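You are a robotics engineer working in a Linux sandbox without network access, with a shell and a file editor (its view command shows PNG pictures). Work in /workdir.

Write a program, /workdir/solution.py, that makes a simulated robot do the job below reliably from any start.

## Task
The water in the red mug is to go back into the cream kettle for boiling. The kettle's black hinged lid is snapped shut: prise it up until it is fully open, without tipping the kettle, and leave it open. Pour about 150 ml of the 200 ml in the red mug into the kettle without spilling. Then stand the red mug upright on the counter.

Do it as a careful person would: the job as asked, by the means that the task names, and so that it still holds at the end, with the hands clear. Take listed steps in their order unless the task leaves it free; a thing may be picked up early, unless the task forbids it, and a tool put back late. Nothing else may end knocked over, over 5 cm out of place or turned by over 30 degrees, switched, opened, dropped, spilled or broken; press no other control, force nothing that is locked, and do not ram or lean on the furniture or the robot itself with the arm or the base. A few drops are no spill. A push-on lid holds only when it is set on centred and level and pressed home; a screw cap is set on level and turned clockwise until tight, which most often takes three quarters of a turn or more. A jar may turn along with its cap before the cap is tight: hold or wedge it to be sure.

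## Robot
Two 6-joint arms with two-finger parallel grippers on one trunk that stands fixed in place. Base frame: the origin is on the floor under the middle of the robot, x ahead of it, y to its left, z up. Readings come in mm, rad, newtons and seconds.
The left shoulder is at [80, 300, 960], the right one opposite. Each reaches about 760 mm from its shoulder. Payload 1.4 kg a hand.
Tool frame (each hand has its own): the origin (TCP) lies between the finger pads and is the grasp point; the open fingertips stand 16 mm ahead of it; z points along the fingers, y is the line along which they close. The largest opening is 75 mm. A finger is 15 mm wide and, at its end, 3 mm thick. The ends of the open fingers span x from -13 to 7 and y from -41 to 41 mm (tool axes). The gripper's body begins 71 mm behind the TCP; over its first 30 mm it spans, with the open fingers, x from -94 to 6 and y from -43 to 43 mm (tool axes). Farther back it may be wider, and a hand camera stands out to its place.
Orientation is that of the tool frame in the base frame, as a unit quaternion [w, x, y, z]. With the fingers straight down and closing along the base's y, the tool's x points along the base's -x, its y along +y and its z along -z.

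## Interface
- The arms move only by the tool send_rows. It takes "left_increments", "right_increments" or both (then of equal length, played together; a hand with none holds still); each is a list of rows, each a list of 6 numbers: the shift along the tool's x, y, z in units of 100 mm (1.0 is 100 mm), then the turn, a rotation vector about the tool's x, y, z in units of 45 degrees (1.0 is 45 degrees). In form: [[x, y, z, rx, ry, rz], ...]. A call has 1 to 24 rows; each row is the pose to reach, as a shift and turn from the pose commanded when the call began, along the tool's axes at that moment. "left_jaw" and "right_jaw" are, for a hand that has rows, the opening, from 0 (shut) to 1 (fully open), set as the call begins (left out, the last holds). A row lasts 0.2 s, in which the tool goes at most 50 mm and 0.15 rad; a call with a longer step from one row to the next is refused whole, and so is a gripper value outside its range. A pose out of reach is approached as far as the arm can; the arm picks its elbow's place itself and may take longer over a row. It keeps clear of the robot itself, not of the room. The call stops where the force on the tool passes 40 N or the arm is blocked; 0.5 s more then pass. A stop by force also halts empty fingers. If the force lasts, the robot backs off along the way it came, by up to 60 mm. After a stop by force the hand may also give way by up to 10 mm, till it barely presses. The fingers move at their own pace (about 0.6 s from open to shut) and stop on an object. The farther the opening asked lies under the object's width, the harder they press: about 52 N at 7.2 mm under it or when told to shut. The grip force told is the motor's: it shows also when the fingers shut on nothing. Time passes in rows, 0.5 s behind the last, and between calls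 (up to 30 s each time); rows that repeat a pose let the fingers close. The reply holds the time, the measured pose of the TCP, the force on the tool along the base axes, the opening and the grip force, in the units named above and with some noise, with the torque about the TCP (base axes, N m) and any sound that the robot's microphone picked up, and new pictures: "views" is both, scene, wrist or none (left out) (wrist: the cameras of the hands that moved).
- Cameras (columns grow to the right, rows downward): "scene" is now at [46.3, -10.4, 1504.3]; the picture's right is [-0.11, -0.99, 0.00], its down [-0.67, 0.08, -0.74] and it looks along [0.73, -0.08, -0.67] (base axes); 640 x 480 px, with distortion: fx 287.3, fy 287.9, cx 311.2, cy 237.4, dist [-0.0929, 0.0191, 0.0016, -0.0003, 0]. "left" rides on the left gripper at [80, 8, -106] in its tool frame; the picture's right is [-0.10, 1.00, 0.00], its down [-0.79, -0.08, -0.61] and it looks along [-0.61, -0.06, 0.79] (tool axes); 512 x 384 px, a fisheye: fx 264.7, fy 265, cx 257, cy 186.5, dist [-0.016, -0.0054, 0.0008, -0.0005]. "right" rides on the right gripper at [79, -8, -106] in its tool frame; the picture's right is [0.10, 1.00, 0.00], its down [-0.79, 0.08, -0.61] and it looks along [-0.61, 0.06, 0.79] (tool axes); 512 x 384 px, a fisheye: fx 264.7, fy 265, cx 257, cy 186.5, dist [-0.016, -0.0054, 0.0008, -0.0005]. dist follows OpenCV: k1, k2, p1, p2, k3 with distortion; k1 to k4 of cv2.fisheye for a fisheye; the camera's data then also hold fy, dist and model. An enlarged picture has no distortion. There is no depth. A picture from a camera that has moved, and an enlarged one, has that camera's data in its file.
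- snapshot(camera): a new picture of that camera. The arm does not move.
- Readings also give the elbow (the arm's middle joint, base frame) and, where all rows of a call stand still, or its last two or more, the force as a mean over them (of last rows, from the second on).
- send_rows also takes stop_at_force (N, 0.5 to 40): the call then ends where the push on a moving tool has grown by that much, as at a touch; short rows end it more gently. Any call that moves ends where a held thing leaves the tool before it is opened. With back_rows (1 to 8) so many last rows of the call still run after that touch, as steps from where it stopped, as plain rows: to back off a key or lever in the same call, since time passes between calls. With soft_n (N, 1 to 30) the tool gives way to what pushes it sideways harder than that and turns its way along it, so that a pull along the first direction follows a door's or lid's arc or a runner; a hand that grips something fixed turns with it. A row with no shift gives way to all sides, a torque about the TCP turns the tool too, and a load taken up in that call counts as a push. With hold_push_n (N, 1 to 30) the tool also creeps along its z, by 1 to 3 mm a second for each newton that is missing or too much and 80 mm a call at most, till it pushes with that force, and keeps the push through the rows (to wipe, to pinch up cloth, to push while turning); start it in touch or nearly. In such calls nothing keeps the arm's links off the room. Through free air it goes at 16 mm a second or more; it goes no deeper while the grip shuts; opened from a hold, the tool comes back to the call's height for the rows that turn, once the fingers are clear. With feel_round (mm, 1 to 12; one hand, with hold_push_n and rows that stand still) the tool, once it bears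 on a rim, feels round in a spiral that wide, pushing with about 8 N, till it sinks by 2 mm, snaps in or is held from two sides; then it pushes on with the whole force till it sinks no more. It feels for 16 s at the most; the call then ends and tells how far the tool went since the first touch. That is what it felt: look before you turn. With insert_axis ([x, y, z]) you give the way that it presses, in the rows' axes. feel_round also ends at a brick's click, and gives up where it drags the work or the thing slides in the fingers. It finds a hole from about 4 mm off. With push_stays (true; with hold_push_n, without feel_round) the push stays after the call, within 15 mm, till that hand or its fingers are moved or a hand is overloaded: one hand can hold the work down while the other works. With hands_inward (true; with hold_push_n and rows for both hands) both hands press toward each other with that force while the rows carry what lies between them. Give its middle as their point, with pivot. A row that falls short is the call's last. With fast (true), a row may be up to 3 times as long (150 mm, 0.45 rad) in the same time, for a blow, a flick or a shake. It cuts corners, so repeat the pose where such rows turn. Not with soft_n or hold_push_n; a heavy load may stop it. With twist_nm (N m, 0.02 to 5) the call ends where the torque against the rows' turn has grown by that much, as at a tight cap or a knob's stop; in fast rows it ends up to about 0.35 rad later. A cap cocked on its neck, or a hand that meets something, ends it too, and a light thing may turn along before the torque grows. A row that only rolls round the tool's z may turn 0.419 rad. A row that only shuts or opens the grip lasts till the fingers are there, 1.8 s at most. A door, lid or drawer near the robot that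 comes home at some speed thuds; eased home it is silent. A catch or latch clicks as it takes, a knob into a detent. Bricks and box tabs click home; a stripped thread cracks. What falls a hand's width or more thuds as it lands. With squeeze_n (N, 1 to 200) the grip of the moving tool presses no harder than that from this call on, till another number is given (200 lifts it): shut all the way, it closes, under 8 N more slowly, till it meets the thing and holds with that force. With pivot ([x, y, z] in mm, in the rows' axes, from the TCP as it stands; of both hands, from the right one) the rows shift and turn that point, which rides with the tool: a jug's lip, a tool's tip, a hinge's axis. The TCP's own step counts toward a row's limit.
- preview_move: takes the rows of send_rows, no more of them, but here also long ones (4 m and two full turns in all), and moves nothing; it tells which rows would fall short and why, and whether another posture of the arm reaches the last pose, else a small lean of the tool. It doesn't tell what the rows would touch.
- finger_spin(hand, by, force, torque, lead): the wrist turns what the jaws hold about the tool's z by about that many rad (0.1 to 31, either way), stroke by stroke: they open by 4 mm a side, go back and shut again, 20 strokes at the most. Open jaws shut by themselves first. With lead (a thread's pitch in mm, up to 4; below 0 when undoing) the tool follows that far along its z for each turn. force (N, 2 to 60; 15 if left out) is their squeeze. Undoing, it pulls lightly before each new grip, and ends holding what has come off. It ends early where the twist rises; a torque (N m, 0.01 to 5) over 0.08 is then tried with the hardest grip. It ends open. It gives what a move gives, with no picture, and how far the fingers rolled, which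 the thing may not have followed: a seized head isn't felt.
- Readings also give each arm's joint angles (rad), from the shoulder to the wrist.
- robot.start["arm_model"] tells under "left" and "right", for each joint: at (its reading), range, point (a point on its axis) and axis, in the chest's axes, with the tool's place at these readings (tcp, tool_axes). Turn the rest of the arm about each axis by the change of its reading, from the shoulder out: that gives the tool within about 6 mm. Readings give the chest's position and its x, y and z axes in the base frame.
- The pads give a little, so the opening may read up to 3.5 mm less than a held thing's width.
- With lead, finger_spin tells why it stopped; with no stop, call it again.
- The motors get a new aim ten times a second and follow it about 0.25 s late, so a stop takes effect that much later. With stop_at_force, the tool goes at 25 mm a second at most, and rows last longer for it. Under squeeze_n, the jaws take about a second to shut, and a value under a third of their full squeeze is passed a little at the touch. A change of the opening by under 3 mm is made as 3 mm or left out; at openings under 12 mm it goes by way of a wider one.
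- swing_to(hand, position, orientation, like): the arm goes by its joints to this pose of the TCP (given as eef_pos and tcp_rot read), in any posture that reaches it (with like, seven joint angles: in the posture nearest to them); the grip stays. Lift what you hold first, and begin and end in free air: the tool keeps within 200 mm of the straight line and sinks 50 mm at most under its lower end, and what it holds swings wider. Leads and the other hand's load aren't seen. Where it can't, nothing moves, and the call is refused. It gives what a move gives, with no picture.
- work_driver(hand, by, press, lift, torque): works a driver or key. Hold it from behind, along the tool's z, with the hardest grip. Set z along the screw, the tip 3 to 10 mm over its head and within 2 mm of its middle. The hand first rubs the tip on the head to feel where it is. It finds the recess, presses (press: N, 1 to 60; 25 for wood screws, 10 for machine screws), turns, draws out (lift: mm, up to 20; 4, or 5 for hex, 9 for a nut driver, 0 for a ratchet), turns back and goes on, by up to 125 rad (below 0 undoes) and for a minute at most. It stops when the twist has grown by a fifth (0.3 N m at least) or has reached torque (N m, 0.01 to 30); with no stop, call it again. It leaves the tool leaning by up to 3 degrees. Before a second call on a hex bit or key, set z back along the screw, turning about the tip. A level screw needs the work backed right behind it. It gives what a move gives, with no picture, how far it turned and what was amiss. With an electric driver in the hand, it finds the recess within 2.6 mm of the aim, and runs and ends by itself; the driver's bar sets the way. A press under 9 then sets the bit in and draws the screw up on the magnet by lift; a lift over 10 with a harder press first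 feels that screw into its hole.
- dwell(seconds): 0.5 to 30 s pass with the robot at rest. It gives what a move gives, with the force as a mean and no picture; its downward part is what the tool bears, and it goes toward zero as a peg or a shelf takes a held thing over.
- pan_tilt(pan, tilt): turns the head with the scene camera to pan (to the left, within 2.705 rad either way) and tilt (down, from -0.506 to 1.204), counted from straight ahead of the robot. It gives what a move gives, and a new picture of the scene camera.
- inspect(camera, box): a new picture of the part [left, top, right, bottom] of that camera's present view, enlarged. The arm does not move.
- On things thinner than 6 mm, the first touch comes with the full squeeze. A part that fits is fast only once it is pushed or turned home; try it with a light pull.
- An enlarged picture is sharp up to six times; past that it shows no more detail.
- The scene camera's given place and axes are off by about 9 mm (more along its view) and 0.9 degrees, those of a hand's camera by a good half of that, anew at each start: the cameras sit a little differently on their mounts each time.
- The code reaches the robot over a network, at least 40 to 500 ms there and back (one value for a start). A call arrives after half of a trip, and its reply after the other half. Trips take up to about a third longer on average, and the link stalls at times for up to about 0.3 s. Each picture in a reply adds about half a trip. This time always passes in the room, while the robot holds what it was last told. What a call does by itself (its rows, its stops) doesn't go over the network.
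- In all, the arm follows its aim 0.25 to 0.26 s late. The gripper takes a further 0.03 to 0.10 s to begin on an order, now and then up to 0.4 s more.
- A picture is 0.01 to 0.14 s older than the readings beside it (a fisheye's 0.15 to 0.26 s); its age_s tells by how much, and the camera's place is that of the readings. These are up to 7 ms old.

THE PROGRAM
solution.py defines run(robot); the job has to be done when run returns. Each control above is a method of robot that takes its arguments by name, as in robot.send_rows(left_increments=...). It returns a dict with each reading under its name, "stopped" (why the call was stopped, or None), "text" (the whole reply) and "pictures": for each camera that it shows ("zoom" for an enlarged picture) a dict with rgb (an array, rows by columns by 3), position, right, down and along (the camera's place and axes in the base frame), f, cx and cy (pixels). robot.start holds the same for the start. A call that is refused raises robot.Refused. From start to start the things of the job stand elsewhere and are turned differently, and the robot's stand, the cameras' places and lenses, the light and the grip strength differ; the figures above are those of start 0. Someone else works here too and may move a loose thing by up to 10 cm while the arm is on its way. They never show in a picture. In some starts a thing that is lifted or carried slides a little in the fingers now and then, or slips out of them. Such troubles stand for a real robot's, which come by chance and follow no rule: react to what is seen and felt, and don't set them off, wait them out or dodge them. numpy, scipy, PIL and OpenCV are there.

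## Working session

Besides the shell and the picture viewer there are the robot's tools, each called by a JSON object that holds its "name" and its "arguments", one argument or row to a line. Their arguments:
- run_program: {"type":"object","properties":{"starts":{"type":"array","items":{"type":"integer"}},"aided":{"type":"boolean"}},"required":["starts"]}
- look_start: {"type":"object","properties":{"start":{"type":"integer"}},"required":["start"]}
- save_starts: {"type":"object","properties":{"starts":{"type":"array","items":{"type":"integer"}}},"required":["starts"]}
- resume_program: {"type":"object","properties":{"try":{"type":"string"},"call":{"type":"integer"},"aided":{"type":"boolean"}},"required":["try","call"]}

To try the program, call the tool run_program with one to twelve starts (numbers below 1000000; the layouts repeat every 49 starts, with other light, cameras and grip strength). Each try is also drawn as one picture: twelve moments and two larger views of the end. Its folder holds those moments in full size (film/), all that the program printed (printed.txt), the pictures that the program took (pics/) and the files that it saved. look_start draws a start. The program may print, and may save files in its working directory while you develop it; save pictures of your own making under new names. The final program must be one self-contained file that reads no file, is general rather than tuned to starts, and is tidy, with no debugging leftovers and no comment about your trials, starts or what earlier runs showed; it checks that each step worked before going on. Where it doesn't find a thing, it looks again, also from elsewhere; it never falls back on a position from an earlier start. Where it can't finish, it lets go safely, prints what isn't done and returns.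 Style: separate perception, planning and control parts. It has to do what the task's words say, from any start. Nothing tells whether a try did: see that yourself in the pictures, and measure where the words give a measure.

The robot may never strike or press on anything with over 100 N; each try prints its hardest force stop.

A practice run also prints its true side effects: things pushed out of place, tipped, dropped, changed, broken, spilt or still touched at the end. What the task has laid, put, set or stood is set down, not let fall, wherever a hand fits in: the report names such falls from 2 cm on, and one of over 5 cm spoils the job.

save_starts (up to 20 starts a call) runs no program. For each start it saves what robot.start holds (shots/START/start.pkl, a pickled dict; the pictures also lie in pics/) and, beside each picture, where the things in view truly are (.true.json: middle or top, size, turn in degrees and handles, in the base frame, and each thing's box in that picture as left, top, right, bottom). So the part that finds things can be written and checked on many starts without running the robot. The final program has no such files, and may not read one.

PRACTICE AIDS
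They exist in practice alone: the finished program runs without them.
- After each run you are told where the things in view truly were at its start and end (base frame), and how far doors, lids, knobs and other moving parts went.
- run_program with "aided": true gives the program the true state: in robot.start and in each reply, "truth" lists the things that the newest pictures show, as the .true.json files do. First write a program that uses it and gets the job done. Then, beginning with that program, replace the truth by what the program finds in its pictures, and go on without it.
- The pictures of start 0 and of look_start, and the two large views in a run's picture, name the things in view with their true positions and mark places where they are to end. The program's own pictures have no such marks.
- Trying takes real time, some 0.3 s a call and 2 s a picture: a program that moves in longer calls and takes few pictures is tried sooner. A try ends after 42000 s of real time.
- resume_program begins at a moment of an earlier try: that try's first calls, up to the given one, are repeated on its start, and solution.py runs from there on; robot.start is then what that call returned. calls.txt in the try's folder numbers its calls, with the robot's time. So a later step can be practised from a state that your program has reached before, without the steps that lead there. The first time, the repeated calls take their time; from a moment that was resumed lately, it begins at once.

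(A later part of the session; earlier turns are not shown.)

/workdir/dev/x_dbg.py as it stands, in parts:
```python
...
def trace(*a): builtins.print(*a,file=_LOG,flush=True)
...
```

```bash
cd /workdir; grep "route\|hold \|HANGS\|TEXT" runs/056_start233/trace.txt | cut -c1-330 | head -8; cat src/[a-h]_*.py > solution.py; cmp solution.py out/final_v3.py && cmp solution.py runs/055_start233/solution.py && echo "solution.py = the validated version"; python3 -m py_compile solution.py && wc -l solution.py; grep -c "trace(\|pickle\|\.true\|truth" solution.py; grep -n "#" solution.py | grep -i "trial\|earlier\|start [0-9]\|run [0-9]" | head
```

```text
   hold [ 6.7 -0.5  2.3 -0.2 -0.8  1.3] w 12.2 tilt 0.8 lag [-0.7 -1.3 -7.  -0.1  0.6 -0.1] true 2
   route [[549.0, -134.0, 969.0], [537.0, -112.0, 983.0], [526.0, -90.0, 998.0], [514.0, -68.0, 1013.0], [502.0, -46.0, 1028.0], [491.0, -24.0, 1042.0], [479.0, -2.0, 1057.0]] clear [66.0, 80.0, 87.0, 93.0, 102.0, 87.0, 73.0] min 66.0 front 474
   hold [ 4.2  0.   1.7 -0.1 -1.   1.4] w 12.2 tilt 0.4 lag [ 1.5 -0.5 -3.   0.2  0.1  0.1] true 2
   hold [ 4.6  0.3  2.   0.2 -0.9  1.4] w 12.2 tilt 24.9 lag [ 2.8 -2.5 -1.3 -0.3 -0.4 -0.3] true 26
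   hold [ 4.7  0.5  2.5  0.4 -1.5  1.4] w 12.2 tilt 37.9 lag [ 0.6 -1.   2.4 -0.5 -0.4 -0.4] true 39
   route [[484.0, -7.0, 1055.0], [456.0, 5.0, 1046.0], [428.0, 18.0, 1037.0], [402.0, 33.0, 1022.0], [377.0, 51.0, 1004.0], [356.0, 76.0, 994.0], [336.0, 100.0, 983.0]] clear [73.0, 69.0, 70.0, 77.0, 87.0, 96.0, 105.0] min 68.0 front 474
   hold [ 6.  -0.4  2.3  0.5 -1.4  1.3] w 12.2 tilt 0.4 lag [-0.7 -0.3  1.1 -0.1  0.4  0. ] true 1
   route [[324.0, 116.0, 971.0], [359.0, 79.0, 983.0], [393.0, 37.0, 983.0], [427.0, -6.0, 978.0], [469.0, -48.0, 971.0], [510.0, -90.0, 964.0], [552.0, -131.0, 956.0]] clear [104.0, 92.0, 81.0, 75.0, 65.0, 61.0, 53.0] min 52.0 front 474
solution.py = the validated version
1963 solution.py
0
```

View /workdir/runs/055_start226/film.png

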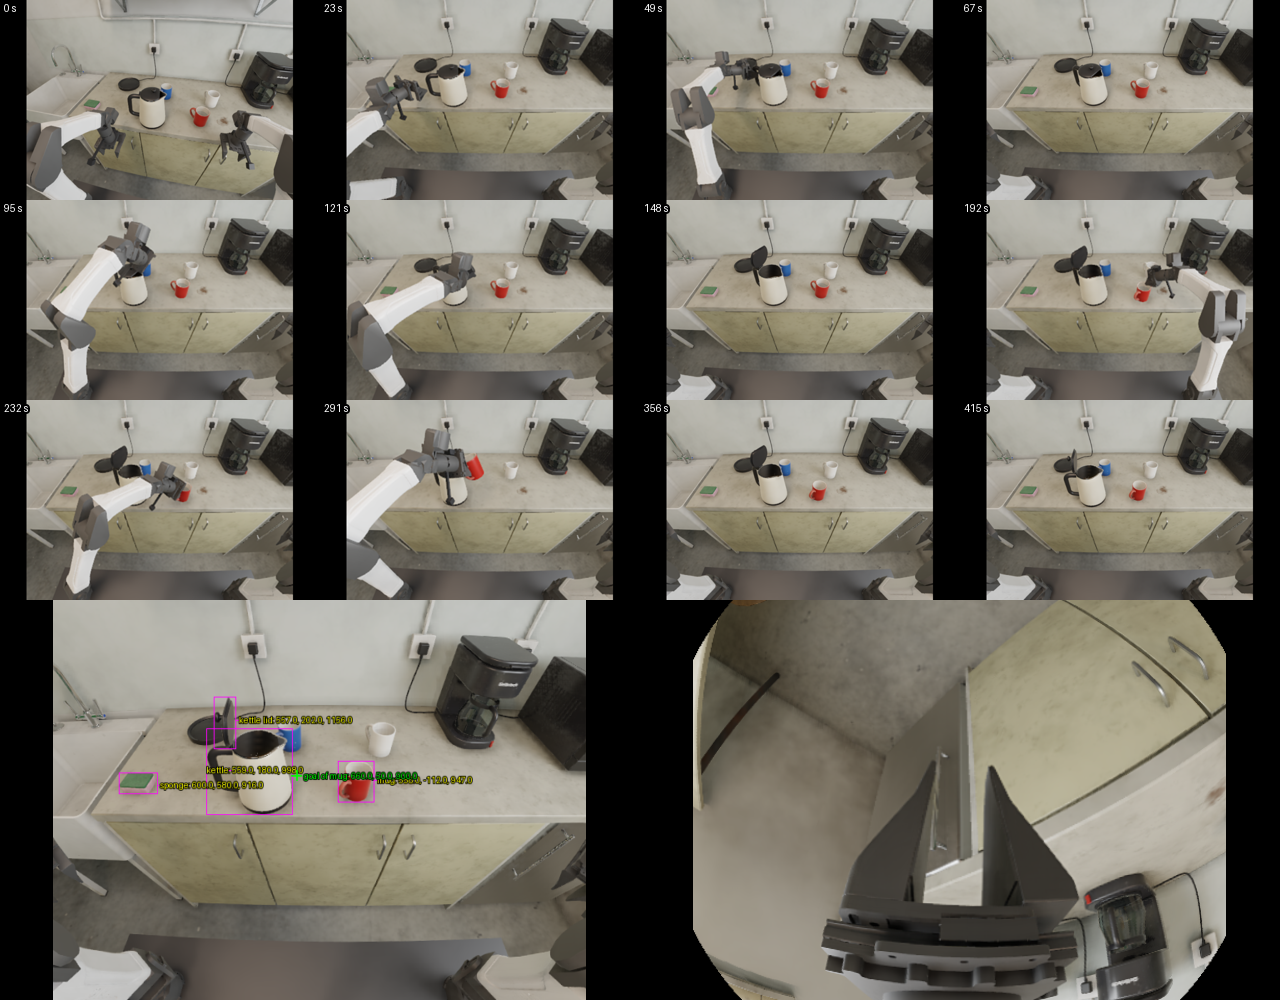

